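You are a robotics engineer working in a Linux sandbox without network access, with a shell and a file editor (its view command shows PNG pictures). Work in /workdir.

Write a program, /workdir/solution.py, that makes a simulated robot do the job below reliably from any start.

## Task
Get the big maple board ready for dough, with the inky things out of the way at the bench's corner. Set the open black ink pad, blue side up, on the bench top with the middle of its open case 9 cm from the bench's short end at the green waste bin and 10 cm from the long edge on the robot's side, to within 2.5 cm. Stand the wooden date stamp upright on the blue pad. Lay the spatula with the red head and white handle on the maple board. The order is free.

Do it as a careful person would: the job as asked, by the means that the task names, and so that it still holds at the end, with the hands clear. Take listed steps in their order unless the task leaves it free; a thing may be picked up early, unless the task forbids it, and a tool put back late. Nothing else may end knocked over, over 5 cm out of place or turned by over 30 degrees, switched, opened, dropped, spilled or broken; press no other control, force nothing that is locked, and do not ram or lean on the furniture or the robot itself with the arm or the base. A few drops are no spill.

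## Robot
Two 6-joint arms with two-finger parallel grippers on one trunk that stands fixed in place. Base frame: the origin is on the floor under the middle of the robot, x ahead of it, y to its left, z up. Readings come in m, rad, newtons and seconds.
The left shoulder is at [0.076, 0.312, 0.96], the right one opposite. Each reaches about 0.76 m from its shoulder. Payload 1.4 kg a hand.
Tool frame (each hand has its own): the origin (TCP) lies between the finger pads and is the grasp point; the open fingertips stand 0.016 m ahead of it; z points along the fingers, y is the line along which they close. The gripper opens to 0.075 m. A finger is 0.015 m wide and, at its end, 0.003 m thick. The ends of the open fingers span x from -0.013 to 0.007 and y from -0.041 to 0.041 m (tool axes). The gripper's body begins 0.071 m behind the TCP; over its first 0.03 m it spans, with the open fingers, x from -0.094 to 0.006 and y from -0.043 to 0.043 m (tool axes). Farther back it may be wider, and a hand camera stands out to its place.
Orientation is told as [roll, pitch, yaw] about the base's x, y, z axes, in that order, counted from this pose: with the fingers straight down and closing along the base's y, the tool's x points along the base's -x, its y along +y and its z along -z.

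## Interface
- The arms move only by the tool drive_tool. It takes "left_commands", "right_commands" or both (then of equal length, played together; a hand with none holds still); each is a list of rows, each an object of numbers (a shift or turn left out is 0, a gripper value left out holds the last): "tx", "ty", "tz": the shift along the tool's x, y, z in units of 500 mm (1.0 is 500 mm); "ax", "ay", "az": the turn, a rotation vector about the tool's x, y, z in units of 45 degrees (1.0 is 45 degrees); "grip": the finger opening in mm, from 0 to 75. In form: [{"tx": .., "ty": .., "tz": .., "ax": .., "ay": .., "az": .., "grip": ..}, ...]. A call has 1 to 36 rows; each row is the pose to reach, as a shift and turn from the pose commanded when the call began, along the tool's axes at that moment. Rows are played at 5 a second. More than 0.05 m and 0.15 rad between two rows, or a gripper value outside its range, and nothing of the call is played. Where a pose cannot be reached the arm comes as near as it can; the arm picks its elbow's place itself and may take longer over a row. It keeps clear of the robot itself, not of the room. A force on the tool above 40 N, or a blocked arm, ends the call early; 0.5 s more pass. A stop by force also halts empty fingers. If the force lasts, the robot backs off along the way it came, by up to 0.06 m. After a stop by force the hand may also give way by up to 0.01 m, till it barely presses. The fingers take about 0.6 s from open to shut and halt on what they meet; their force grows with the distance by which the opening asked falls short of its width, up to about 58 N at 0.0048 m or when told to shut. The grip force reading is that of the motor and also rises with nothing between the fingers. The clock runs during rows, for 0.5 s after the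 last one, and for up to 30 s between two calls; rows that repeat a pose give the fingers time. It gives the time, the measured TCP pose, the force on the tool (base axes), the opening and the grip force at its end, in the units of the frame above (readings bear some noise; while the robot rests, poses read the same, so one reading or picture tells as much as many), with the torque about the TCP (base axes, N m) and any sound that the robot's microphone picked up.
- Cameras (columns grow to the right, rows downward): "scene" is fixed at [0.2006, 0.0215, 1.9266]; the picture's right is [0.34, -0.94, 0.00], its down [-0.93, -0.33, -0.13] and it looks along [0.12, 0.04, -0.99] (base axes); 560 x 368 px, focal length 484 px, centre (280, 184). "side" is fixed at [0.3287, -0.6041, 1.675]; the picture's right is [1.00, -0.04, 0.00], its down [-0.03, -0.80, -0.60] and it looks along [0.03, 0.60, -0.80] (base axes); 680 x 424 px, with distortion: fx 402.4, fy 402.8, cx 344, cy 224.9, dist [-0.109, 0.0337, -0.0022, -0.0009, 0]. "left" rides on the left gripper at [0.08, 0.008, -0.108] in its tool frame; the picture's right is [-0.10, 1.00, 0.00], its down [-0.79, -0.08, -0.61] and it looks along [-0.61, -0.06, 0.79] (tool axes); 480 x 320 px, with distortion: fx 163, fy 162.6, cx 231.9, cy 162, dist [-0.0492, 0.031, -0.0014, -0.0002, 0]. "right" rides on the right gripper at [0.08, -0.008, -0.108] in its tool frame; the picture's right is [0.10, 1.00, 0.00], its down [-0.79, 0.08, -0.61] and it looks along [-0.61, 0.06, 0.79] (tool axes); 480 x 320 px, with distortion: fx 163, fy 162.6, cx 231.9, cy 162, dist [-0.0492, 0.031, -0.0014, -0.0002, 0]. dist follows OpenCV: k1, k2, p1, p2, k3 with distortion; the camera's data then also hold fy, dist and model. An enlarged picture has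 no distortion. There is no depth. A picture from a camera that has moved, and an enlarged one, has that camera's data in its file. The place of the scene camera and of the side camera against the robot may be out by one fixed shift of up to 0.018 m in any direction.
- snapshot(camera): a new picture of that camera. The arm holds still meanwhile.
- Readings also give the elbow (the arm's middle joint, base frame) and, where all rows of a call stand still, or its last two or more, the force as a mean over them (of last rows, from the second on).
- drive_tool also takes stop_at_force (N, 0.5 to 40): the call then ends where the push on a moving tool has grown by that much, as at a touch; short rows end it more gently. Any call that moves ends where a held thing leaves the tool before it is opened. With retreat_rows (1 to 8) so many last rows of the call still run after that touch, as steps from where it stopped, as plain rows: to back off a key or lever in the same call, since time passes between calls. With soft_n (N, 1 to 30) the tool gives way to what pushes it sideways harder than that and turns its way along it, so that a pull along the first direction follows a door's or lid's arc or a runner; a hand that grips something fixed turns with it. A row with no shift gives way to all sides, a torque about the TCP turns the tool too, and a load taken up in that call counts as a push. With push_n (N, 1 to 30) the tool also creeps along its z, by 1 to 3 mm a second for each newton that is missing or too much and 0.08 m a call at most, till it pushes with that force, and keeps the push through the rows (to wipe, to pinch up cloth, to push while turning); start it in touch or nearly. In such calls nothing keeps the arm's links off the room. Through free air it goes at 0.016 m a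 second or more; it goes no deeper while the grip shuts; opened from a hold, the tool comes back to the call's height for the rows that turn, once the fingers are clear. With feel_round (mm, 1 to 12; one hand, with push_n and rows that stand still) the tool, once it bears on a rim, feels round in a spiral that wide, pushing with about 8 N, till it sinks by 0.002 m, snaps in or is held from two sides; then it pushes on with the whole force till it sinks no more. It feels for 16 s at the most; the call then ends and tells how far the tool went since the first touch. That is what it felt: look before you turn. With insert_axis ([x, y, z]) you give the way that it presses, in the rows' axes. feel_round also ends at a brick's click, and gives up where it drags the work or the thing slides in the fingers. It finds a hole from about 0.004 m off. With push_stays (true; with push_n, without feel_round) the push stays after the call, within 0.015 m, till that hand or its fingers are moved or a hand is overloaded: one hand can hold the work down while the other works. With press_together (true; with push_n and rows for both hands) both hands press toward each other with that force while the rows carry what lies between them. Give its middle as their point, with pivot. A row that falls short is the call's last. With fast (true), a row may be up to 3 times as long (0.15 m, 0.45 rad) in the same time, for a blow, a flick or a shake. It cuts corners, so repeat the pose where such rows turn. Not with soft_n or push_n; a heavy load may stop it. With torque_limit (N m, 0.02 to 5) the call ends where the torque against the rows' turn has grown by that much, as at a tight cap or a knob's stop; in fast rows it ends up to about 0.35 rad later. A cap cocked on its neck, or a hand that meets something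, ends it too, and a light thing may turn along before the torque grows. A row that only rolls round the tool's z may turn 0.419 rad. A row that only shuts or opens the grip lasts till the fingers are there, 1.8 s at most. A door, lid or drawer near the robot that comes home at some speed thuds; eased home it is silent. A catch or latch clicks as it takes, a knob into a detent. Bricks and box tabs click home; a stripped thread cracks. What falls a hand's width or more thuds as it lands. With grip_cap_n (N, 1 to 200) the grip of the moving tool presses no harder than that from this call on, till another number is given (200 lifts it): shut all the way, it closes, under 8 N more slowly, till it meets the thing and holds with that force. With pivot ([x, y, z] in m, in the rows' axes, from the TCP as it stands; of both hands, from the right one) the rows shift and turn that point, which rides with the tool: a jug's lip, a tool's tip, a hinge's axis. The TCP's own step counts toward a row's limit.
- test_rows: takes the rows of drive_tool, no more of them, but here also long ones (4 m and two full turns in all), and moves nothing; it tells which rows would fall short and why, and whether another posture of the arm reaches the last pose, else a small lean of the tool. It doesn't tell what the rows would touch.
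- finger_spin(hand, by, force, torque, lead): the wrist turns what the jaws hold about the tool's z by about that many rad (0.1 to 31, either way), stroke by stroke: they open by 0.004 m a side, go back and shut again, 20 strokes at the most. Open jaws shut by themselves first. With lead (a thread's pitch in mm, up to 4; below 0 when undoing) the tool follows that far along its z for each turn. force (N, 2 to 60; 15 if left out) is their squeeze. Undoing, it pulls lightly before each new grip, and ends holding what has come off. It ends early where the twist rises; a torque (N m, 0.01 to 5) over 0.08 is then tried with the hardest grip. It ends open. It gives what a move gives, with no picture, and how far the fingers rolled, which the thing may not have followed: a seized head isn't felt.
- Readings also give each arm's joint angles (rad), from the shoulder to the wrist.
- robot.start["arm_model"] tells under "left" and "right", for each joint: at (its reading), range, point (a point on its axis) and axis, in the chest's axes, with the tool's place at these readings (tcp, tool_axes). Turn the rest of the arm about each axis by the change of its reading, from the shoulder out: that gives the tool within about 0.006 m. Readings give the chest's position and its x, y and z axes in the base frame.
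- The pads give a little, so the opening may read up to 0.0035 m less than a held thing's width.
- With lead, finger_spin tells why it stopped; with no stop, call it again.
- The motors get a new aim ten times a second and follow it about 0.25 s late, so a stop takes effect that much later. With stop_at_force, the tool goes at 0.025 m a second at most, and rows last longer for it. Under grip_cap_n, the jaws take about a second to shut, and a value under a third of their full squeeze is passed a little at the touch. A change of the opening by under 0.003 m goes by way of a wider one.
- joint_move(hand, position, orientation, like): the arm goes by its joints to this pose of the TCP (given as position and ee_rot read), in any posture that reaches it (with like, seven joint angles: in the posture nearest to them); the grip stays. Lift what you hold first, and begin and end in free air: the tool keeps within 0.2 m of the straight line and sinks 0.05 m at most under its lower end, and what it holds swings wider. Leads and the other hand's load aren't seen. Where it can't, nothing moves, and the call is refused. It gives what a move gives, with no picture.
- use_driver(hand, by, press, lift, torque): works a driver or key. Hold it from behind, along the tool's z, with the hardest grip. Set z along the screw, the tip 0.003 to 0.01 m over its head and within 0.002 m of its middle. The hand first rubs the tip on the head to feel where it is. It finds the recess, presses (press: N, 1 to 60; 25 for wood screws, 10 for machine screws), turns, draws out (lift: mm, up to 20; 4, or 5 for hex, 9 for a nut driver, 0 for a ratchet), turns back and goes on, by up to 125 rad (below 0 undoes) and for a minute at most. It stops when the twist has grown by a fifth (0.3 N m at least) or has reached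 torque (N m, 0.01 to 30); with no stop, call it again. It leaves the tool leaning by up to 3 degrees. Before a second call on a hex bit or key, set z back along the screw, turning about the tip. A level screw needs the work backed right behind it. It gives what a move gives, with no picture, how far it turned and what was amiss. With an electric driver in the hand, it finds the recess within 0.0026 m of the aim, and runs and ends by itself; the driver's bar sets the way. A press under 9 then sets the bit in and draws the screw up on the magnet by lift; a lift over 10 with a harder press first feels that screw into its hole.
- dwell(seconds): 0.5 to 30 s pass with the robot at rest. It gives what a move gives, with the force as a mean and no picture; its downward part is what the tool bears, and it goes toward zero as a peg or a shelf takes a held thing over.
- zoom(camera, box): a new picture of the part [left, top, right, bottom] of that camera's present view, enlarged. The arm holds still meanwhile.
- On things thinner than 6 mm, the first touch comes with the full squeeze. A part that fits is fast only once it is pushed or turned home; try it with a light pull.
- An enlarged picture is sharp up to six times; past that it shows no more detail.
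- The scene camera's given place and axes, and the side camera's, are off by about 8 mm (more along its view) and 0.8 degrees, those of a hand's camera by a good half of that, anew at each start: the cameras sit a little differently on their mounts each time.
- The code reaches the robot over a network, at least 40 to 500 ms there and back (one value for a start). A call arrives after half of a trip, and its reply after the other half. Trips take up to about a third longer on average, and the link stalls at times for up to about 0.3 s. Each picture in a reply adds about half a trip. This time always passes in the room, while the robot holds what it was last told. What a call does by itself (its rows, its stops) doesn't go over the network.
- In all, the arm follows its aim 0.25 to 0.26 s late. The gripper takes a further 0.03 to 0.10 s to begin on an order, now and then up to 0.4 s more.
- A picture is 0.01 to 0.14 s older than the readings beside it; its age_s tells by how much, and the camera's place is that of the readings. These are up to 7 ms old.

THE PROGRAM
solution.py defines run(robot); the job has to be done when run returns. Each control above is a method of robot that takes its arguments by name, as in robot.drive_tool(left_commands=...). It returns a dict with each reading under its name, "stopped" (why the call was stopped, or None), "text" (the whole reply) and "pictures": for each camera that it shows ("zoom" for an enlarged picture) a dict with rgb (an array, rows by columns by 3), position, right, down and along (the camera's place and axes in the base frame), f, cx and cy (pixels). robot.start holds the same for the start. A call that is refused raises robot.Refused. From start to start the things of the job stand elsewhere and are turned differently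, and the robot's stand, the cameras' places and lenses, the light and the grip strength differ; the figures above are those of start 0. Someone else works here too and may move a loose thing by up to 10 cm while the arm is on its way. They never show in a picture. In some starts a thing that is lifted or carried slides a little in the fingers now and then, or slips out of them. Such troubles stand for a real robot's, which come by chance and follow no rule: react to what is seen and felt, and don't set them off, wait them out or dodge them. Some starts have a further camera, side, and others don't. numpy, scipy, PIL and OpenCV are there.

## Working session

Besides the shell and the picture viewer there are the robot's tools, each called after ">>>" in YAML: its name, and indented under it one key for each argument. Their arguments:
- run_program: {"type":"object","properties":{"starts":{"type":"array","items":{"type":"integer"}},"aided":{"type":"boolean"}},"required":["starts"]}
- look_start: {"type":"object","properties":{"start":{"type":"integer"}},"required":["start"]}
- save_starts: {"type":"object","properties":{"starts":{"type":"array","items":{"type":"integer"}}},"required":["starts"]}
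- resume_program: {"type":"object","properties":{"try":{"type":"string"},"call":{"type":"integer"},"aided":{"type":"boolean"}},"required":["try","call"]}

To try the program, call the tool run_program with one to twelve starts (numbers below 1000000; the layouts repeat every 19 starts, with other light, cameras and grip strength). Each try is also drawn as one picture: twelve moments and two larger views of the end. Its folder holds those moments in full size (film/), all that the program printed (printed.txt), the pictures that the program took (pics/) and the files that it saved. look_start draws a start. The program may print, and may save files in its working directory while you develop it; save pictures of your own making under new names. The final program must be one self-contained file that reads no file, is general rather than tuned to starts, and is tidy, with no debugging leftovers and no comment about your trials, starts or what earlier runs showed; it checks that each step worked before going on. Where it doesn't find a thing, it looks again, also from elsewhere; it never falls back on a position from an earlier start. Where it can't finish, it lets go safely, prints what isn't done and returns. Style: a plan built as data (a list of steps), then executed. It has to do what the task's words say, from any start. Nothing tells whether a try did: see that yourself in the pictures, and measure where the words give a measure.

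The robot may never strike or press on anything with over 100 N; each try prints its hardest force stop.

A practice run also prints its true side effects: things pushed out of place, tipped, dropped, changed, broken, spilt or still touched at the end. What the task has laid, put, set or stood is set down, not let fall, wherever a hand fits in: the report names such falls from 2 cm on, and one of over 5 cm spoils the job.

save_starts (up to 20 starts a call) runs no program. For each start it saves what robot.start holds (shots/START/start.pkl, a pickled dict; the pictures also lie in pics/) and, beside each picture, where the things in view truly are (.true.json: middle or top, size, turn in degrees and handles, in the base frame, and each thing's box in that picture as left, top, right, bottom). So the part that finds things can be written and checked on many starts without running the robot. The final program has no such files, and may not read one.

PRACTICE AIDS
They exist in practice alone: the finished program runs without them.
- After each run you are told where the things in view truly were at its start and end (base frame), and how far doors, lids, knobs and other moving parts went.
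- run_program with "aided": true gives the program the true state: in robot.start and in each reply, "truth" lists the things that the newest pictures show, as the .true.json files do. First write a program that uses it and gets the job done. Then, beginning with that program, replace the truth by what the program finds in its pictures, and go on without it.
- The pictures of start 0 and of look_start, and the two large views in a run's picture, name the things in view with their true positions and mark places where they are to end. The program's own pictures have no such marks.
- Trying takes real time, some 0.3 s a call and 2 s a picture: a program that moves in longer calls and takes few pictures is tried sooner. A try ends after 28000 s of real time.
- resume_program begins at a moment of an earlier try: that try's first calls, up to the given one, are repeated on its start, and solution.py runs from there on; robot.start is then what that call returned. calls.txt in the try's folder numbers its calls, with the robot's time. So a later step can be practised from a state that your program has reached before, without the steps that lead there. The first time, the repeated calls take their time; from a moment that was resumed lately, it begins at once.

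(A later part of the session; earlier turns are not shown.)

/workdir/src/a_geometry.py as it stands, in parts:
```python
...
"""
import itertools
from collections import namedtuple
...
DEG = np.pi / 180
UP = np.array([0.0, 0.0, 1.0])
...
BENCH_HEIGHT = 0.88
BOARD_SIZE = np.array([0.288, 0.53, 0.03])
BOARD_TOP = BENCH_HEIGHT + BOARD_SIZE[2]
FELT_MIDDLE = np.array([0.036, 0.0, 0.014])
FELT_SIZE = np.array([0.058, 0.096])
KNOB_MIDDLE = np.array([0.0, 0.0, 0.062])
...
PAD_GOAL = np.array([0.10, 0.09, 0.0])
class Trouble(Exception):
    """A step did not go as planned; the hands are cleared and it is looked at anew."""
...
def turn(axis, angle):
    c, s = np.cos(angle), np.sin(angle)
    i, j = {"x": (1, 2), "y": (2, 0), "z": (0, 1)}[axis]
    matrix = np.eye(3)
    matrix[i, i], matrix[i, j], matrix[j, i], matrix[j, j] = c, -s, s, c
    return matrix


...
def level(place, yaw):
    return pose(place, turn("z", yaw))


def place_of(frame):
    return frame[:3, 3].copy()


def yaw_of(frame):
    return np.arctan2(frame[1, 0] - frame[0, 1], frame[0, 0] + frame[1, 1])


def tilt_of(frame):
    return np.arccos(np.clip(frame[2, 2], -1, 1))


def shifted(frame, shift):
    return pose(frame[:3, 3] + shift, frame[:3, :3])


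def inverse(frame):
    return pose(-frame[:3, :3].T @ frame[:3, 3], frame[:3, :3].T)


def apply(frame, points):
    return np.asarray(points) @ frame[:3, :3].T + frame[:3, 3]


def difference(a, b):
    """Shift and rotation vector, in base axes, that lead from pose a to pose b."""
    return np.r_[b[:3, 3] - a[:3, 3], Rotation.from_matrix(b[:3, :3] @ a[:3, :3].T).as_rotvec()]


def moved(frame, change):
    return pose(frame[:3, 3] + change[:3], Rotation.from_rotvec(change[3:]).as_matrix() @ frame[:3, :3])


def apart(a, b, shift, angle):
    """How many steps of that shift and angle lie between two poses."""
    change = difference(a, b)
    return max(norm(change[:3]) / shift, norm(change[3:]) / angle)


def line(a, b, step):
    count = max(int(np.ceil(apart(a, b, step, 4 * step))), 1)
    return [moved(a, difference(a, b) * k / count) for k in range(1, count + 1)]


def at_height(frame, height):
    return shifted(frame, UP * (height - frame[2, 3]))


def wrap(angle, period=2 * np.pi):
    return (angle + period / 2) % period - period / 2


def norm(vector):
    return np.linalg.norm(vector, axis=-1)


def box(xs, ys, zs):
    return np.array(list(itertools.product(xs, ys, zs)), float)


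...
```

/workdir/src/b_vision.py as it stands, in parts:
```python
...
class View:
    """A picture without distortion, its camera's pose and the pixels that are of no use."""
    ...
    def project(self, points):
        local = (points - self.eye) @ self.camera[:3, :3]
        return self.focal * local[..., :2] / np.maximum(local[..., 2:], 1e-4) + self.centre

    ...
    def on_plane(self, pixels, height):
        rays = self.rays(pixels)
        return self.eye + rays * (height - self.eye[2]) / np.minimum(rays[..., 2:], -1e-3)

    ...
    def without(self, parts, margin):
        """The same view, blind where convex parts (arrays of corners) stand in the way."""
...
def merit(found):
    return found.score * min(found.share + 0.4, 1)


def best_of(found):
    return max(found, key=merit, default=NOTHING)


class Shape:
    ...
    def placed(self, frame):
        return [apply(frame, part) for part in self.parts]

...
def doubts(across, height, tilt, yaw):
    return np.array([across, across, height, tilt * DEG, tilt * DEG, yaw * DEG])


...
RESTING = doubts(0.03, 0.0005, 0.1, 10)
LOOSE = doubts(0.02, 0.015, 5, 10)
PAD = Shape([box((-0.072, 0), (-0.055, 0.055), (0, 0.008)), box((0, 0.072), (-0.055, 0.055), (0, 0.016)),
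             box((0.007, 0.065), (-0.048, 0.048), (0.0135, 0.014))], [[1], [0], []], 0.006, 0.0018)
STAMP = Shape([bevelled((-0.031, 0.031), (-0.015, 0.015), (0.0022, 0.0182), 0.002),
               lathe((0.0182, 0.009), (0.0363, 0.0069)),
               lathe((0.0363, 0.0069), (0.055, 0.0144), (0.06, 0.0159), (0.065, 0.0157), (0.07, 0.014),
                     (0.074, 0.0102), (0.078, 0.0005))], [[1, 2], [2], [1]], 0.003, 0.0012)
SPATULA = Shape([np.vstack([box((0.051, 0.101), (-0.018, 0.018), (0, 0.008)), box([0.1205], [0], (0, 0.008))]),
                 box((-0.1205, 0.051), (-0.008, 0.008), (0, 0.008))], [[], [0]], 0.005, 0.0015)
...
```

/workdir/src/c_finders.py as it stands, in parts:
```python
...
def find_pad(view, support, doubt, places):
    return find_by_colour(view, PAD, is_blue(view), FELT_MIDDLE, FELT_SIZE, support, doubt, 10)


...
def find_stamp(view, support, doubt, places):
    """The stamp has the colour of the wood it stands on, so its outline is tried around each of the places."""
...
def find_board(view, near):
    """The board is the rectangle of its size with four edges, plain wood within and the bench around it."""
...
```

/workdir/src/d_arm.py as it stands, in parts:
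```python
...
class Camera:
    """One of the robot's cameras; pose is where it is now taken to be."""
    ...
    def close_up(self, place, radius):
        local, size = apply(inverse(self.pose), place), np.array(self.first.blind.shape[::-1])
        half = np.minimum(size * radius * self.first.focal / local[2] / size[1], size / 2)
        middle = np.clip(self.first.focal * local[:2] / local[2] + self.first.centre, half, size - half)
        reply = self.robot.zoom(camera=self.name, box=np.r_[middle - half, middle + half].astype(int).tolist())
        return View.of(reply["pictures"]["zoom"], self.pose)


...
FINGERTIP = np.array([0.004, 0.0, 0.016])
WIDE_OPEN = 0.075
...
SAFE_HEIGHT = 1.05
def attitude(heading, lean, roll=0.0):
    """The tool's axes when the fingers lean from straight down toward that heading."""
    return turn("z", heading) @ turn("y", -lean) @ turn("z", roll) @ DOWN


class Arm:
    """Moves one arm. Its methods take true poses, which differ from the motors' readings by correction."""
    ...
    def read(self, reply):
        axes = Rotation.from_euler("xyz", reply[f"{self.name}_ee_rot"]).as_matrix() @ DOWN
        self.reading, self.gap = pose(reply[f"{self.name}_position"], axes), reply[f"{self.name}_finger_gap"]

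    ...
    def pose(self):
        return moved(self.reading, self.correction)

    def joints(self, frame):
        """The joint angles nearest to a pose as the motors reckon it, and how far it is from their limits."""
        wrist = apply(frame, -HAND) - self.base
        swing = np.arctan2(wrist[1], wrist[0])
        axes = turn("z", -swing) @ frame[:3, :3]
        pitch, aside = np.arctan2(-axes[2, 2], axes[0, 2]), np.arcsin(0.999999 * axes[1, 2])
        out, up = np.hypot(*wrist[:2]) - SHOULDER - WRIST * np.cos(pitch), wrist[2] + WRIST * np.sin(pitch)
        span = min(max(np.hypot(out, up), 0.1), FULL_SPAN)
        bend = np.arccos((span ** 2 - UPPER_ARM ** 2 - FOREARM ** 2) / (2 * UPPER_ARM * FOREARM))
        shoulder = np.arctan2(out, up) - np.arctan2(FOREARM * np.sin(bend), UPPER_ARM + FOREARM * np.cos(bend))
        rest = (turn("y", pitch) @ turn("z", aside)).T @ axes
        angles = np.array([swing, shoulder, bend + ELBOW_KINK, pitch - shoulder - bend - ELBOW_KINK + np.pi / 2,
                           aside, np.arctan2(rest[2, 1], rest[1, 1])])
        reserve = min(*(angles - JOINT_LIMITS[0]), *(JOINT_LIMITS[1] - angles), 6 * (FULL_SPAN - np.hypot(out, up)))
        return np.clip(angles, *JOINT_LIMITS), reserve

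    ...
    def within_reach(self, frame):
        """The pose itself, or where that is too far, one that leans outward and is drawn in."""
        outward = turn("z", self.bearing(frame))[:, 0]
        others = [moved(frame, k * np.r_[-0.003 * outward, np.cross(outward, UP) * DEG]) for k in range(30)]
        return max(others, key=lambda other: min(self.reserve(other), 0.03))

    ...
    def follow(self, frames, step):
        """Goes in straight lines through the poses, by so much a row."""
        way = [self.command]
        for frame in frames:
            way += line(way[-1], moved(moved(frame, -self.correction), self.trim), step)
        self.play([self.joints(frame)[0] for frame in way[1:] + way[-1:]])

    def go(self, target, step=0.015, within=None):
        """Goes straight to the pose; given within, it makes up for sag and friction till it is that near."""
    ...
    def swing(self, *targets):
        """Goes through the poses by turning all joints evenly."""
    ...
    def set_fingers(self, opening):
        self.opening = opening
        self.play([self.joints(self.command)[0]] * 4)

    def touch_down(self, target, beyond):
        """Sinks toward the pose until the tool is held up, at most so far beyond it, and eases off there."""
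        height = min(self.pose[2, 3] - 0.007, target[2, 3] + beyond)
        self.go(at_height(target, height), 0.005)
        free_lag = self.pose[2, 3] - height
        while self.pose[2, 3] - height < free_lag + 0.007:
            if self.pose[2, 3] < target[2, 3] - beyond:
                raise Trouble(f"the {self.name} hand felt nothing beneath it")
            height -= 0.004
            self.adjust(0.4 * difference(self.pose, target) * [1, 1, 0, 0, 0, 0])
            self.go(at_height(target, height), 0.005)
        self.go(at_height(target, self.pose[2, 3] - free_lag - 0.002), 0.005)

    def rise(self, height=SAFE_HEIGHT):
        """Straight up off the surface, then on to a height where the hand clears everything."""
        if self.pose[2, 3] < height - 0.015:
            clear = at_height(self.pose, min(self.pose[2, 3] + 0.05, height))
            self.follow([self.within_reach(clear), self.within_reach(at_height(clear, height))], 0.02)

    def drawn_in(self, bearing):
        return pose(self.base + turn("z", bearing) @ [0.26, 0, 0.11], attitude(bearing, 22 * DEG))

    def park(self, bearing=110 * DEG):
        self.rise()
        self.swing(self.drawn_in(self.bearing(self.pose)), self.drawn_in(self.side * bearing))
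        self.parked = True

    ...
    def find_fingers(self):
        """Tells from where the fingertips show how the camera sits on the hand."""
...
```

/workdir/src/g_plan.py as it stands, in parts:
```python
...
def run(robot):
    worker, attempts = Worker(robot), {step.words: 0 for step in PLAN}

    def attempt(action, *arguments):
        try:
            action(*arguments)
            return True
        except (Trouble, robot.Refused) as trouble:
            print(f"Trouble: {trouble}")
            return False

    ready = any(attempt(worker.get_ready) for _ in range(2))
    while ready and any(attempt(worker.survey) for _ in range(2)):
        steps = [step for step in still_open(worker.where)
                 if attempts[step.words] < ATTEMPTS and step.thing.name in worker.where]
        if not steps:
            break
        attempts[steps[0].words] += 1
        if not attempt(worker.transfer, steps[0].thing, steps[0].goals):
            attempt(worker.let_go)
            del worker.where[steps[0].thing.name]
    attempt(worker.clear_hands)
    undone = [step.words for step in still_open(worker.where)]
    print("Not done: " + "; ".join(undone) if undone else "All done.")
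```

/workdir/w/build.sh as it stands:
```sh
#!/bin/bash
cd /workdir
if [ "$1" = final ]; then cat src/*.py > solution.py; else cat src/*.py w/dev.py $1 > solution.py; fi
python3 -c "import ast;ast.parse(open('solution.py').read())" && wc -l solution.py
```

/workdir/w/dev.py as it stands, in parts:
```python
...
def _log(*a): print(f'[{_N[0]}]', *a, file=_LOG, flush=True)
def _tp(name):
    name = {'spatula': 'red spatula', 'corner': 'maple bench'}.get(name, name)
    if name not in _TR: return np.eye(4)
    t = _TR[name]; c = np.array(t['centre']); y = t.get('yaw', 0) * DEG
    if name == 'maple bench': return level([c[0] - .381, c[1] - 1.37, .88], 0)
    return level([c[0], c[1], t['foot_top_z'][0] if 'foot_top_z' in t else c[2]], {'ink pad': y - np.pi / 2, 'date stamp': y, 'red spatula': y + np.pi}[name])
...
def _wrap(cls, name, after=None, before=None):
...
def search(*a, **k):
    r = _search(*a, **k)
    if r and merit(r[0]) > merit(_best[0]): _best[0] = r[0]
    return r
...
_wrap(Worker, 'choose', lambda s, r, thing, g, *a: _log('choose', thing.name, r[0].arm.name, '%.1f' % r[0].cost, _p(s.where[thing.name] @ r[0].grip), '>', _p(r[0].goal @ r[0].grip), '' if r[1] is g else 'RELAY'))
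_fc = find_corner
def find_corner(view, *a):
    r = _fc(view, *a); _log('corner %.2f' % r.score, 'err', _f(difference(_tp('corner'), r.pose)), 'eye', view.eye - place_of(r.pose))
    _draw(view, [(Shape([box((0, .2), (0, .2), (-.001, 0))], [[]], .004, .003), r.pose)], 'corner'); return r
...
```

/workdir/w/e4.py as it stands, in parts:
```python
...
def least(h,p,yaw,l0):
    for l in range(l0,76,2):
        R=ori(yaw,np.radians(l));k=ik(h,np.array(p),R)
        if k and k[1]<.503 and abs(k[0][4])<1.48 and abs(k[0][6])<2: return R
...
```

```bash
cd /workdir && cat > src/e_planner.py <<'E'


# ---------------------------------------------------------------- the things and how they are held

# grips: (cost, the tool's pose in the thing's frame); spare_grips only serve to fetch the thing to a better spot;
# width: the finger gaps that tell of a good hold; flat things are pinched with the fingertips resting beside them.
Thing = namedtuple("Thing", "name shape finder grips spare_grips opening width flat")


def pinch(tip, heading, lean, bank=0):
    axes = turn("x", bank * DEG) @ attitude(heading * DEG, lean * DEG)
    return pose(tip - axes @ FINGERTIP, axes)


def knob_grips(headings, leans, rolls, shortfalls):
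    """With a strong lean the hand is rolled and held a little high, which keeps its camera off the board."""
    return [(abs(lean - 36) / 50 + abs(roll) / 24 + 150 * short,
             pose(KNOB_MIDDLE, attitude(heading * DEG, lean * DEG, roll * DEG)) @ pose((-abs(roll) / 2e4, 0, -short)))
            for heading, lean, roll, short in itertools.product(headings, leans, rolls, shortfalls)]


RIM_GRIPS = [(abs(lean - 26) / 50 + abs(skew) / 12 + heading / 360, pinch((along, side, 0.003), heading + skew, lean))
             for side in (-0.054, 0.054) for along, heading in ((-0.021, 0), (-0.04, 180))
             for skew in range(-16, 17, 8) for lean in range(18, 60, 4)]
KNOB_GRIPS = knob_grips(range(0, 360, 10), range(12, 62, 4), (-12, 0, 12), [0])
FAR_KNOB_GRIPS = knob_grips(range(0, 360, 8), range(64, 84, 2), (-36, -28, -18, 18, 28, 36), (0, 0.005))
HANDLE_GRIPS = [(abs(lean - 12) / 50 + abs(bank) / 10 + 200 * abs(aside), pinch((0.016, aside, 0), heading, lean, bank))
                for heading in (0, 180) for lean in range(0, 50, 6) for bank in range(-18, 19, 6)
                for aside in (-0.004, 0, 0.004)]

INK_PAD = Thing("ink pad", PAD, find_pad, RIM_GRIPS, [], 0.028, (0.0007, 0.006), True)
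DATE_STAMP = Thing("date stamp", STAMP, find_stamp, KNOB_GRIPS, FAR_KNOB_GRIPS, 0.07, (0.024, 0.038), False)
RED_SPATULA = Thing("spatula", SPATULA, find_spatula, HANDLE_GRIPS, [], 0.032, (0.01, 0.021), True)
THINGS = [INK_PAD, DATE_STAMP, RED_SPATULA]


# ---------------------------------------------------------------- choosing grips, places and ways

Choice = namedtuple("Choice", "cost arm grip goal")
IMPOSSIBLE = 20.0
LIFT = 0.02


def hand_balls(arm, opening):
    """Balls (x, y, z, radius in the tool's frame) that fill the fingers, the gripper, the wrist and the camera."""
    finger = np.array([(0, 0, 7, 5), (-15, 0, -20, 12), (-30, 6, -50, 19), (-60, 6, -55, 18)]) / 1000
    half = np.vstack([finger + [0, opening / 2, 0, 0], np.array([(-15, 25, -85, 22), (-72, 25, -85, 22)]) / 1000])
    rest = np.array([(-44, 0, -125, 40), (-44, 0, -175, 45), (45, 0, -112, 12), (80, 8 * arm.side, -108, 15)])
    return np.vstack([half, half * [1, -1, 1, 1], rest / 1000])


def carry_height(start, goal):
    return max(start[2, 3], goal[2, 3]) + LIFT


class Planner:
    """Weighs the ways to move one thing among the others. Costs of IMPOSSIBLE and more rule a way out."""

    def __init__(self, where, thing):
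        self.thing, self.start, self.corner = thing, where[thing.name], place_of(where["corner"])
        deep, wide, thick = BOARD_SIZE * [0.5, 0.5, 1]
        blocks = [(where["corner"], (0, 0, -1), (1, 3, 0)), (where["board"], (-deep, -wide, -thick), (deep, wide, 0))]
        # Bread and baskets stand behind the board and beyond its left end.
        blocks += [(where["board"], (deep, -1, -thick), (1, 2, 0.1)),
                   (where["board"], (-deep, wide + 0.015, -thick), (1, 2, 0.1))]
        blocks += [(where[other.name], part.min(0), part.max(0))
                   for other in THINGS if other is not thing and other.name in where for part in other.shape.parts]
        self.frames, self.lows, self.highs = (np.array(column, float) for column in zip(*blocks))
        self.tops = np.array([apply(frame, box(*zip(low, high)))[:, 2].max() for frame, low, high in blocks])
        self.load = box(*np.linspace(thing.shape.low, thing.shape.high, 7).T[:2], [0])

    def distances(self, points):
        """From each block to each point; below zero inside it. The first two blocks are bench and board."""
        local = (points - self.frames[:, None, :3, 3]) @ self.frames[:, :3, :3]
        outside = np.maximum(self.lows[:, None] - local, local - self.highs[:, None])
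        return norm(np.maximum(outside, 0)) + np.minimum(outside.max(2), 0)

    def effort(self, arm, tool):
        """Grows as the pose nears the joints' limits or other things."""
        reserve = arm.reserve(tool)
        if reserve < 0.012:
            return IMPOSSIBLE + 100 * (0.012 - reserve)
        balls = hand_balls(arm, self.thing.opening)
        gaps = self.distances(apply(tool, balls[:, :3])) - balls[:, 3]
        if gaps.min() < 0:
            return IMPOSSIBLE - 1000 * gaps.min()
        nearness = np.clip(1 - gaps / 0.03, 0, 1) ** 2
        return 8 * max(0.1 - reserve, 0) + 0.4 * nearness[:2].sum() + 3 * (nearness[2:].max() + nearness[:, -1].max())

    def best_goal(self, arm, grip, goals, limit=np.inf):
        best = Choice(limit, arm, grip, None)
        for cost, goal in sorted(goals, key=lambda one: one[0]):
            for frame in (at_height(goal, carry_height(self.start, goal)), goal):
                cost += self.effort(arm, frame @ grip) if cost < best.cost else 0
            if cost < best.cost:
                best = Choice(cost, arm, grip, goal)
        return best

    def best_choice(self, arms, grips, goals, earlier):
        """The arm, grip and goal that cost least, keeping to an earlier choice unless another is clearly better."""
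        picks, best = [], Choice(IMPOSSIBLE, None, None, None)
        for arm, (cost, grip) in itertools.product(arms, grips):
            cost += self.effort(arm, self.start @ grip)
            if cost < IMPOSSIBLE:
                cost += min(self.effort(arm, shifted(self.start @ grip, 2 * LIFT * UP)), 1.5)
                if earlier:
                    cost += 0.5 * min(apart(earlier.grip, grip, 0.05, 0.4), 2) + (arm is not earlier.arm)
                picks.append(Choice(cost, arm, grip, None))
        for pick in sorted(picks, key=lambda one: one.cost):
            if pick.cost < best.cost:
                whole = self.best_goal(pick.arm, pick.grip, goals, best.cost - pick.cost)
                best = best if whole.goal is None else whole._replace(cost=pick.cost + whole.cost)
        return best if best.arm else None

    def best_way(self, arm, grip, start, goal):
        """The cost and the tool's poses of a low, level carry that stays over the bench and passes other things."""
        height = carry_height(self.start, goal)
        start, goal = at_height(start, height), at_height(goal, height)
        change, ways = difference(start, goal), []
        aside = np.r_[np.cross(change[:3], UP) / (norm(change[:3]) + 1e-6), 0, 0, 0]
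        for bow, first, last in itertools.product(np.linspace(-0.15, 0.15, 11), (0, 0.3), (0.7, 1)):
            stops = [start] + [moved(start, share * change + bow * aside) for share in (first, last)] + [goal]
            frames = [frame for a, b in zip(stops, stops[1:]) for frame in line(a, b, 0.02)]
            gaps = np.array([self.distances(apply(frame, self.load))[self.tops > height - LIFT / 2].min()
                             for frame in frames])
            overhang = max((self.corner + 0.04 - place_of(frame))[:2].max() for frame in frames)
            cost = (min(max(self.effort(arm, frame @ grip) for frame in frames), 10) + 0.05 * len(frames) + abs(bow)
                    + np.sum(np.clip(1 - gaps / 0.04, 0, 1) ** 2) + 100 * max(overhang, 0)
                    + IMPOSSIBLE * (gaps.min() < min(0.006, gaps[0] - 0.001)))
            ways.append((cost, [frame @ grip for frame in stops]))
        return min(ways, key=lambda way: way[0])


def margin_on_board(board, points):
    """How far the outermost of the points lies within the board's edges."""
    return (BOARD_SIZE[:2] / 2 - abs(apply(inverse(board), points)[..., :2])).min()


def spots_on_board(where, thing, wish):
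    """Free places on the board as (cost, pose), the cheaper the nearer to the wished place."""
    planner, spots = Planner(where, thing), []
    for place in apply(where["board"], box(np.linspace(-0.09, 0.03, 5), np.linspace(-0.2, 0.2, 9), [0])):
        for twist in np.arange(-60, 61, 15) * DEG:
            spot = level(place, yaw_of(where[thing.name]) + twist)
            points = apply(spot, planner.load)
            room = min(margin_on_board(where["board"], points), planner.distances(points)[2:].min() - 0.015)
            if room > 0.012:
                spots.append((30 * max(0.06 - room, 0) + 5 * norm((place - wish)[:2]) + 0.5 * abs(twist), spot))
    return spots
E
cat > src/f_worker.py <<'E'


# ---------------------------------------------------------------- looking

SURE = 0.66


def fit_near(view, shape, expected, radius, doubt=LOOSE):
    guesses = [shifted(expected, depth * view.camera[:3, 2]) @ level((0, 0, 0), twist)
               for depth in np.array([-1, 0, 1]) * doubt[2] for twist in (-0.12, 0, 0.12)]
    return best_of(search(view, shape, guesses, radius, doubt))


class Observer:
    """The robot with what it knows: where maps the names of things and furniture to their poses."""

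    def __init__(self, robot):
        self.left, self.right = self.arms = [Arm(robot, name) for name in ("left", "right")]
        self.cameras = [Camera(robot, name) for name in ("scene", "side") if name in robot.start["pictures"]]
        self.where, self.set_by_hand, self.trusted_camera = {}, set(), None

    def clear_hands(self, but=None):
        for arm in self.arms:
            if arm is not but and not arm.parked:
                arm.park()

    def bring(self, arm, target):
        """Takes a hand high over everything to a pose in free air."""
        self.clear_hands(but=arm)
        target = arm.within_reach(target)
        if arm.parked:
            arm.swing(arm.drawn_in(arm.bearing(target)), target)
        else:
            arm.rise()
            arm.swing(target)

    def support(self, place, hint=0.0):
        """The height of the board or of the bench, whichever lies at that place; hint > 0 speaks for the board."""
        on_board = "board" not in self.where or margin_on_board(self.where["board"], place) + hint > 0
        return BOARD_TOP if on_board else BENCH_HEIGHT

    def rest_height(self, thing, place):
        """The height of what bears a thing that is seen with its foot at about that place."""
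        pad = self.where.get(INK_PAD.name)
        if thing is DATE_STAMP and pad is not None:
            if (abs(apply(inverse(pad), place) - FELT_MIDDLE)[:2] < FELT_SIZE / 2).all():
                return apply(pad, FELT_MIDDLE)[2]
        return self.support(place, place[2] - (BOARD_TOP + BENCH_HEIGHT) / 2)

    def places_around(self, frame, xs=(-0.06, 0, 0.06), ys=(-0.06, 0, 0.06)):
        return np.array([np.r_[place[:2], self.support(place)] for place in place_of(frame) + box(xs, ys, [0])])

    def views(self):
        """Views of the bench as (camera, view, doubt): from the fixed cameras, then from the raised hands."""
        self.clear_hands()
        for camera in self.cameras:
            yield camera, camera.view(), RESTING
        for arm, bearing in itertools.product(self.arms[::-1], (-30 * DEG, -5 * DEG)):
            self.bring(arm, shifted(arm.drawn_in(arm.side * bearing), 0.02 * UP))
            yield None, arm.view(), LOOSE

    def find_furniture(self):
        for camera, view, doubt in self.views():
            pad = find_pad(view, self.support, doubt, None)
            board = find_board(view.without(PAD.placed(pad.pose), 0.004), place_of(pad.pose))
            if merit(pad) > SURE and board.score > 0.5:
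                near = shifted(board.pose, -BOARD_SIZE * [0.5, 0.5, 1] - [0.1, 0.1, 0])
                corner = find_corner(view, place_of(near), 0.25)
                self.where.update(board=board.pose, corner=corner.pose if corner.score > 0.6 else near)
                self.trusted_camera = camera if corner.score > 0.6 else None
                return
        raise Trouble("the board with the ink pad is not to be seen")

    def view_of_corner(self, corner):
        """Brings the right hand's camera straight above the bench's corner, where its errors count least."""
        arm, self.right.opening = self.right, WIDE_OPEN
        above = arm.within_reach(pose(place_of(corner) + [0.055, 0.055, 0.07], attitude(45 * DEG, 0)))
        if apart(arm.pose, above, 0.12, 1.2) > 1:
            self.bring(arm, at_height(above, SAFE_HEIGHT))
        arm.go(above, 0.02)
        return arm.view()

    def measure_corner(self):
        """Ties the hands' readings to the place where the fixed camera sees the corner."""
        corner = self.where["corner"]
        for _ in range(5):
            view = self.view_of_corner(corner)
            found = find_corner(view, view.eye, 0.13)
            corner = found.pose if found.score > 0.6 else shifted(corner, [0, -0.06, 0])
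            if found.score > 0.6 and norm((place_of(corner) - view.eye)[:2]) < 0.035:
                if not self.trusted_camera or apart(corner, self.where["corner"], 0.08, np.inf) > 1:
                    self.where["corner"] = level(place_of(corner), yaw_of(self.where["board"]))
                    self.trusted_camera = None
                self.right.pin(corner, self.where["corner"])
                self.left.correction[:2] = self.right.correction[:2]
                return
        raise Trouble("the bench's corner is not to be seen")

    def gauge_pad(self):
        """Measures the pad against both edges of the bench in one picture."""
        arm, view = self.right, self.view_of_corner(self.where["corner"])
        self.sight(arm, INK_PAD, view)
        view = View(view.rgb, arm.pose @ arm.mount, view.focal, view.centre, view.blind)
        found = find_corner(view.without(PAD.placed(self.where[INK_PAD.name]), 0.003), view.eye, 0.13)
        if found.score < 0.6:
            raise Trouble("the bench's edges do not show beside the pad")
        self.where[INK_PAD.name] = self.where["corner"] @ inverse(found.pose) @ self.where[INK_PAD.name]

    def get_ready(self):
        for arm in self.arms:
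            for bearing in (125, 110, 95):
                arm.park(bearing * DEG)
                if arm.find_fingers():
                    break
        self.find_furniture()
        self.measure_corner()

    def spot(self, thing, camera, view, doubt):
        """Looks for a thing anywhere in a view, and takes a closer look where the camera allows it."""
        places = self.places_around(self.where["board"], np.linspace(-0.18, 0.09, 4), np.linspace(-0.41, 0.21, 7))
        found = thing.finder(view, self.support, doubt, places)
        if camera and found.score > 0 and (thing is DATE_STAMP or merit(found) < SURE):
            place = place_of(found.pose)
            guess = shifted(found.pose, view.on_plane(view.project(place), self.rest_height(thing, place)) - place)
            near = camera.close_up(apply(guess, thing.shape.middle), norm(thing.shape.high) + 0.01)
            found = fit_near(near, thing.shape, guess, 0.01, doubt)
        return found

    def survey(self):
        """Finds the things anew, looking from further places as long as one of them is missing."""
        sought = THINGS
        for camera, view, doubt in self.views():
            for thing in sought:
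                found = self.spot(thing, camera, view, doubt)
                if merit(found) < SURE:
                    continue
                # The hand's own measure stands unless the thing is now clearly elsewhere.
                if thing.name in self.set_by_hand and camera is self.trusted_camera:
                    if apart(found.pose, self.where[thing.name], 0.025, np.inf) > 1:
                        self.set_by_hand.remove(thing.name)
                if thing.name not in self.set_by_hand:
                    self.where[thing.name] = found.pose
            sought = [thing for thing in THINGS if thing.name not in self.where]
            if not sought:
                break

    def forget(self, thing):
        self.where.pop(thing.name, None)
        self.set_by_hand.discard(thing.name)

    def sight(self, arm, thing, view, trust=0.0):
        """Measures a resting thing in a hand's view. Being level at a known height, it also tells the hand's true
        tilt and height; within trust of its known place, it is the hand that is taken to be off, not the thing."""
        expected = self.where[thing.name]
        found = fit_near(view, thing.shape, expected, 0.04)
        if merit(found) < 0.85:
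            other = thing.finder(view, self.support, LOOSE, self.places_around(expected))
            if merit(other) > merit(found) + 0.02:
                found = fit_near(view, thing.shape, other.pose, 0.01)
        if merit(found) < SURE:
            raise Trouble(f"the {arm.name} hand does not see the {thing.name}")
        from_tool = inverse(arm.pose) @ found.pose
        if thing is DATE_STAMP and apart(found.pose, expected, np.inf, 90 * DEG) > 1:
            from_tool = from_tool @ level((0, 0, 0), np.pi)
        if tilt_of(found.pose) < 10 * DEG:
            arm.correction[3:] += np.cross(found.pose[:3, 2], UP)
            place = place_of(arm.pose @ from_tool)
            arm.correction[2] += self.rest_height(thing, place) - place[2]
            if norm((place - place_of(expected))[:2]) < trust:
                arm.pin(arm.pose @ from_tool, expected)
        self.where[thing.name] = arm.pose @ from_tool

    def mind_stamp(self, view):
        """Notes where the stamp now stands, so that other loads are carried around it."""
        places = self.places_around(self.where[DATE_STAMP.name])
        found = find_stamp(view, self.support, doubts(0.02, 0.004, 2, 10), places)
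        if merit(found) > SURE + 0.06:
            self.where[DATE_STAMP.name] = found.pose


# ---------------------------------------------------------------- handling

class Worker(Observer):
    """Moves things. goals_of turns what is known into a list of (cost, pose) at which a thing may end."""

    def choose(self, thing, goals_of, earlier):
        """A grip that reaches a goal, or else a free spot on the board nearer to it; and the goals that it serves."""
        planner, goals = Planner(self.where, thing), goals_of(self.where)
        choice = planner.best_choice(self.arms, thing.grips, goals, earlier)
        if not choice and goals:
            goals_of = functools.partial(spots_on_board, thing=thing, wish=place_of(goals[0][1]))
            choice = planner.best_choice(self.arms, thing.grips + thing.spare_grips, goals_of(self.where), earlier)
        if not choice:
            raise Trouble(f"no hand can get at the {thing.name}")
        return choice, goals_of

    def approach(self, thing, goals_of):
        """Brings the open fingers to the thing in stages, looking after each, and follows it if it has moved."""
        choice, aims = None, 0
        for _ in range(14):
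            choice, served = self.choose(thing, goals_of, choice)
            arm, grasp = choice.arm, self.where[thing.name] @ choice.grip
            poised = shifted(grasp, 0.016 * thing.flat * UP)
            near = arm.within_reach(shifted(grasp, 0.015 * UP - 0.03 * grasp[:3, 2]))
            above = arm.within_reach(at_height(shifted(near, -0.03 * grasp[:3, 2]), SAFE_HEIGHT))
            miss, arm.opening = apart(arm.pose, poised, 0.003, 0.09), thing.opening
            if miss < 0.6 + 0.4 * aims + 0.6 * thing.flat:
                return choice, served
            if miss < 4 or apart(arm.pose, near, 0.016, 0.22) < 1:
                arm.go(poised, 0.008, within=0.002)
                aims += 1
            elif apart(arm.pose, above, 0.05, 0.5) < 1 or apart(arm.pose, near, 0.025, 0.4) < 1:
                arm.go(near, within=0.006)
            else:
                self.bring(arm, above)
            view = arm.view()
            if thing is INK_PAD and DATE_STAMP.name in self.where:
                self.mind_stamp(view)
            self.sight(arm, thing, view, 0.02 * (thing is INK_PAD and thing.name in self.set_by_hand))
        raise Trouble(f"the hand did not get to the {thing.name}")

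    def check_hold(self, arm, thing, grip):
        """How the thing now sits in the fingers, and a view of what lies beyond it."""
        if arm.gap < thing.width[0] / 3:
            raise Trouble(f"the {thing.name} is no longer in the hand")
        view = arm.view()
        guesses = [arm.pose @ pose(axes=turn("y", swing * DEG)) @ inverse(grip) for swing in range(-24, 25, 6)]
        found = best_of(search(view, thing.shape, guesses, 0.02, doubts(0.008, 0.008, 5, 5)))
        if merit(found) > SURE:
            grip = inverse(found.pose) @ arm.pose
        return grip, view.without(thing.shape.placed(arm.pose @ inverse(grip)), 0.0015)

    def pick_up(self, arm, thing, grip):
        """Grasps the thing and lifts it a little; gives the grip that came of it."""
        start = self.where[thing.name]
        if thing.flat:
            arm.touch_down(start @ grip, 0.012)
        arm.set_fingers(0)
        if not thing.width[0] < arm.gap < thing.width[1]:
            raise Trouble(f"the fingers missed the {thing.name}")
        grip = inverse(start) @ arm.pose
        arm.go(shifted(arm.pose, LIFT * UP), 0.008, within=0.006)
        return self.check_hold(arm, thing, grip)[0]

    def carry(self, arm, thing, grip, goals_of):
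        planner, now = Planner(self.where, thing), arm.pose @ inverse(grip)
        goal = planner.best_goal(arm, grip, goals_of(self.where)).goal
        cost, way = planner.best_way(arm, grip, level(place_of(now), yaw_of(now)), goal)
        arm.follow(way, 0.014)
        return goal

    def set_down(self, arm, thing, grip, goal, goals_of):
        """Lowers the thing in two stages, aiming anew before each, and lets go once it rests."""
        for _ in range(2):
            grip, view = self.check_hold(arm, thing, grip)
            if goals_of is stamp_goals:
                self.sight(arm, INK_PAD, view, np.inf)
            arm.go(shifted(goal @ grip, 0.016 * UP), 0.008, within=0.003)
        arm.touch_down(goal @ grip, 0.03)
        arm.correction[2] += (goal @ grip - arm.pose)[2, 3]
        self.where[thing.name] = goal
        arm.set_fingers(min(arm.gap + 0.012, thing.opening) if thing.flat else thing.opening)
        raised = shifted(arm.pose, 0.025 * UP)
        arm.follow([raised, shifted(raised, -0.03 * raised[:3, 2])], 0.008)
        self.sight(arm, thing, arm.view())
        self.set_by_hand.add(thing.name)

    def transfer(self, thing, goals_of):
        """Moves a thing to the best of its goals or, where no grip reaches one, a stage toward them."""
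        choice, goals_of = self.approach(thing, goals_of)
        grip = self.pick_up(choice.arm, thing, choice.grip)
        goal = self.carry(choice.arm, thing, grip, goals_of)
        self.set_down(choice.arm, thing, grip, goal, goals_of)
        if goals_of is pad_goals:
            self.gauge_pad()

    def let_go(self):
        """Sets down whatever a hand still holds, right where it is."""
        for arm in self.arms:
            if arm.opening == 0:
                if arm.gap > 0.0007:
                    arm.touch_down(arm.pose, 0.08)
                arm.set_fingers(min(arm.gap + 0.016, WIDE_OPEN))
E
python3 - <<'E'
s=open('/workdir/src/d_arm.py').read()
s=s.replace('''    def joints(self, frame):''','''    def pin(self, seen, known):
        """Corrects the hand's heading and place so that a landmark seen from it lies where it is known to be."""
        from_tool = inverse(self.pose) @ seen
        self.correction[5] += wrap(yaw_of(known) - yaw_of(seen))
        self.correction[:2] += difference(self.pose @ from_tool, known)[:2]

    def joints(self, frame):''').replace("free_lag + 0.007","free_lag + 0.006")
open('/workdir/src/d_arm.py','w').write(s)
s=open('/workdir/src/a_geometry.py').read().replace("import itertools","import functools\nimport itertools");open('/workdir/src/a_geometry.py','w').write(s)
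s=open('/workdir/src/g_plan.py').read().replace("del worker.where[steps[0].thing.name]","worker.forget(steps[0].thing)");open('/workdir/src/g_plan.py','w').write(s)
s=open('/workdir/w/dev.py').read()
s=s.replace("_fc = find_corner","""_wrap(Worker, 'gauge_pad', lambda s, r: _log('GAUGE', ((place_of(s.where['ink pad']) - apply(s.where['corner'], PAD_GOAL)) * 1000).round(), 'true', ((place_of(_tp('ink pad')) - place_of(_tp('corner')) - PAD_GOAL) * 1000).round()))
_wrap(Worker, 'transfer', lambda s, r, t, g: _log('DID', t.name)); _wrap(Worker, 'let_go'); _wrap(Worker, 'get_ready'); _wrap(Worker, 'survey')
_fc = find_corner""")
open('/workdir/w/dev.py','w').write(s)
E
cat > w/sum.sh <<'E'
#!/bin/bash
for f in /workdir/runs/$1*/log.txt; do echo "== $(basename $(dirname $f))"; grep -E "TROUBLE|STOPPED|SOUND|CRASH|GAUGE|END|${2:-zzzz}" $f | cut -c1-${3:-170}; done
E
chmod +x w/sum.sh; python3 w/plan.py | grep -E "^(5|7|8|13|14) |!!" ; w/build.sh
```

```text
5   ink  r 1.6 h-0 l50 r0 > h-0 l50 r0  way 4.3 0.3s;   date r 0.0 h-12 l36 r0 > h-40 l36 r0  way 0.5 0.4s;   spat l 1.7 h-90 l18 r0 > h-90 l18 r0  way 0.5 0.3s;
7   ink  r 1.2 h-0 l38 r0 > h-0 l38 r0  way 0.7 0.2s;   date r 6.6 h35 l78 r-35 > h20 l78 r-35 relay way 0.5 1.1s;   date r 0.2 h13 l44 r0 > h40 l44 r0  way 0.7 0.4s;   spat l 4.1 h-91 l27 r12 > h-91 l27 r12  way 3.3 1.0s;
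8   ink  r 1.0 h-0 l34 r0 > h-0 l34 r0  way 0.5 0.2s;   date l 1.6 h-12 l60 r0 > h-12 l60 r0 relay way 0.5 1.3s;   date r 0.4 h18 l56 r0 > h70 l56 r0  way 0.7 0.4s;   spat l 2.2 h-90 l13 r6 > h-90 l13 r6  way 0.6 0.4s;
13   ink  r 0.9 h-0 l26 r0 > h-0 l26 r0  way 0.7 0.2s;   date r 0.5 h20 l60 r0 > h40 l60 r0  way 0.9 0.4s;   spat l 3.8 h-95 l22 r12 > h-95 l22 r12  way 5.3 0.6s;
14   ink  r 1.1 h-0 l38 r0 > h-0 l38 r0  way 0.8 0.3s;   date r 4.0 h33 l60 r0 > h-60 l60 r0  way 1.5 0.4s;   spat l 1.4 h-90 l12 r0 > h-90 l12 r0  way 1.5 0.4s;
1288 solution.py
```

>>> run_program:
  starts: [0,5,7,33]
  aided: true

```text
start 0: the program ran to its end; ended at 234 s after 127 calls; force stops 0; side effects: none; picture: runs/014_start0/film.png
truly, at the start (base frame, m): ink pad middle [0.534, -0.049, 0.918], turned 90.0 degrees; maple bench middle [0.669, 1.07, 0.44], turned 90.0 degrees; date stamp middle [0.502, 0.067, 0.949], turned 21.0 degrees; ink pad top [0.57, -0.049, 0.924], turned 90.0 degrees; red spatula middle [0.32, 0.097, 0.884], turned -90.0 degrees; maple board top [0.484, 0.179, 0.91], turned 90.0 degrees; proofing basket middle [0.513, 0.551, 0.971], turned 80.0 degrees; proofing basket middle [0.513, 0.55, 0.952], turned 80.0 degrees; proofing basket middle [0.513, 0.55, 0.932], turned 80.0 degrees; proofing basket middle [0.513, 0.55, 0.913], turned 80.0 degrees; measuring jug middle [0.4, 0.84, 0.952], turned 110.0 degrees; maple board middle [0.504, 0.149, 0.895], turned 90.0 degrees; small white loaf middle [0.692, -0.098, 0.924]
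truly, at the end (base frame, m): ink pad middle [0.397, -0.206, 0.888], turned 89.0 degrees; maple bench middle [0.669, 1.07, 0.44], turned 90.0 degrees; date stamp middle [0.434, -0.207, 0.933], turned -90.0 degrees; ink pad top [0.433, -0.206, 0.894], turned 89.0 degrees; red spatula middle [0.481, 0.205, 0.914], turned -90.0 degrees; maple board top [0.484, 0.179, 0.91], turned 90.0 degrees
All done.

start 5: the program ran to its end; ended at 353 s after 171 calls; force stops 0; side effects: none; picture: runs/014_start5/film.png
truly, at the start (base frame, m): ink pad middle [0.527, 0.034, 0.918], turned 90.0 degrees; maple bench middle [0.719, 1.02, 0.44], turned 90.0 degrees; date stamp middle [0.517, -0.087, 0.949], turned 118.0 degrees; ink pad top [0.563, 0.034, 0.924], turned 90.0 degrees; red spatula middle [0.37, 0.047, 0.884], turned -90.0 degrees; maple board top [0.534, 0.129, 0.91], turned 90.0 degrees; maple board middle [0.554, 0.099, 0.895], turned 90.0 degrees; proofing basket middle [0.563, 0.5, 0.913], turned 80.0 degrees; proofing basket middle [0.563, 0.5, 0.932], turned 80.0 degrees; proofing basket middle [0.563, 0.5, 0.952], turned 80.0 degrees; proofing basket middle [0.563, 0.501, 0.971], turned 80.0 degrees
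truly, at the end (base frame, m): ink pad middle [0.435, -0.268, 0.888], turned 89.0 degrees; maple bench middle [0.719, 1.02, 0.44], turned 90.0 degrees; date stamp middle [0.465, -0.266, 0.933], turned 89.0 degrees; ink pad top [0.471, -0.269, 0.894], turned 89.0 degrees; red spatula middle [0.491, 0.156, 0.914], turned -90.0 degrees; maple board top [0.534, 0.129, 0.91], turned 90.0 degrees
All done.

start 7: the program ran to its end; ended at 339 s after 211 calls; force stops 0; side effects: none; picture: runs/014_start7/film.png
truly, at the start (base frame, m): ink pad middle [0.645, -0.126, 0.918], turned 90.0 degrees; maple bench middle [0.819, 0.97, 0.44], turned 90.0 degrees; date stamp middle [0.745, -0.018, 0.949], turned -102.0 degrees; ink pad top [0.681, -0.126, 0.924], turned 90.0 degrees; red spatula middle [0.461, 0.267, 0.884], turned 89.0 degrees; maple board top [0.634, 0.079, 0.91], turned 90.0 degrees; proofing basket middle [0.663, 0.45, 0.913], turned 80.0 degrees; proofing basket middle [0.663, 0.45, 0.932], turned 80.0 degrees; proofing basket middle [0.663, 0.45, 0.952], turned 80.0 degrees; proofing basket middle [0.663, 0.451, 0.971], turned 80.0 degrees; maple board middle [0.654, 0.049, 0.895], turned 90.0 degrees
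truly, at the end (base frame, m): ink pad middle [0.54, -0.314, 0.888], turned 93.0 degrees; maple bench middle [0.819, 0.97, 0.44], turned 90.0 degrees; date stamp middle [0.572, -0.318, 0.933], turned -89.0 degrees; ink pad top [0.576, -0.312, 0.894], turned 93.0 degrees; red spatula middle [0.592, 0.106, 0.914], turned 98.0 degrees; maple board top [0.634, 0.079, 0.91], turned 90.0 degrees
Trouble: the fingers missed the spatula
All done.

start 33: the program ran to its end; ended at 303 s after 179 calls; force stops 0; side effects: none; picture: runs/014_start33/film.png
truly, at the start (base frame, m): ink pad middle [0.521, 0.077, 0.918], turned 90.0 degrees; maple bench middle [0.719, 1.07, 0.44], turned 90.0 degrees; date stamp middle [0.654, 0.033, 0.949], turned -177.0 degrees; ink pad top [0.557, 0.077, 0.924], turned 90.0 degrees; red spatula middle [0.354, 0.045, 0.884], turned -90.0 degrees; maple board top [0.534, 0.179, 0.91], turned 90.0 degrees; maple board middle [0.554, 0.149, 0.895], turned 90.0 degrees; proofing basket middle [0.563, 0.55, 0.913], turned 80.0 degrees; proofing basket middle [0.563, 0.55, 0.932], turned 80.0 degrees; proofing basket middle [0.563, 0.55, 0.952], turned 80.0 degrees; proofing basket middle [0.563, 0.551, 0.971], turned 80.0 degrees
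truly, at the end (base frame, m): ink pad middle [0.427, -0.219, 0.888], turned 88.0 degrees; maple bench middle [0.719, 1.07, 0.44], turned 90.0 degrees; date stamp middle [0.461, -0.221, 0.933], turned 89.0 degrees; ink pad top [0.463, -0.22, 0.894], turned 88.0 degrees; red spatula middle [0.494, 0.22, 0.914], turned -89.0 degrees; maple board top [0.534, 0.179, 0.91], turned 90.0 degrees
All done.
```

```bash
cd /workdir; w/sum.sh 014
```

```text
== 014_start0
[54] GAUGE [-20.   7.   0.] true [9. 4. 0.]
[127] END t None pad [9. 4. 0.] yaw -1 stamp [ 1. -0.  0.] yaw 1 tilt 0 spatula [-23.  56.   0.]
== 014_start33
[63] GAUGE [-5. -2. -0.] true [-11.  -9.   0.]
[179] END t None pad [-11.  -9.   0.] yaw -2 stamp [-2. -1.  0.] yaw 1 tilt 0 spatula [-60.  71.   0.]
== 014_start5
[55] GAUGE [101.  34.   0.] true [90. 24.  0.]
[97] GAUGE [-8. -3.  0.] true [-9. -8.  0.]
[171] END t None pad [-3. -8.  0.] yaw -1 stamp [-6.  3.  0.] yaw 0 tilt 0 spatula [-63.  57.   0.]
== 014_start7
[62] GAUGE [1. 1. 0.] true [ 2. -4.  0.]
[154] TROUBLE in transfer the fingers missed the spatula
[211] END t None pad [ 2. -4.  0.] yaw 3 stamp [-4. -6.  0.] yaw -2 tilt 0 spatula [-62.  57.   0.]
```

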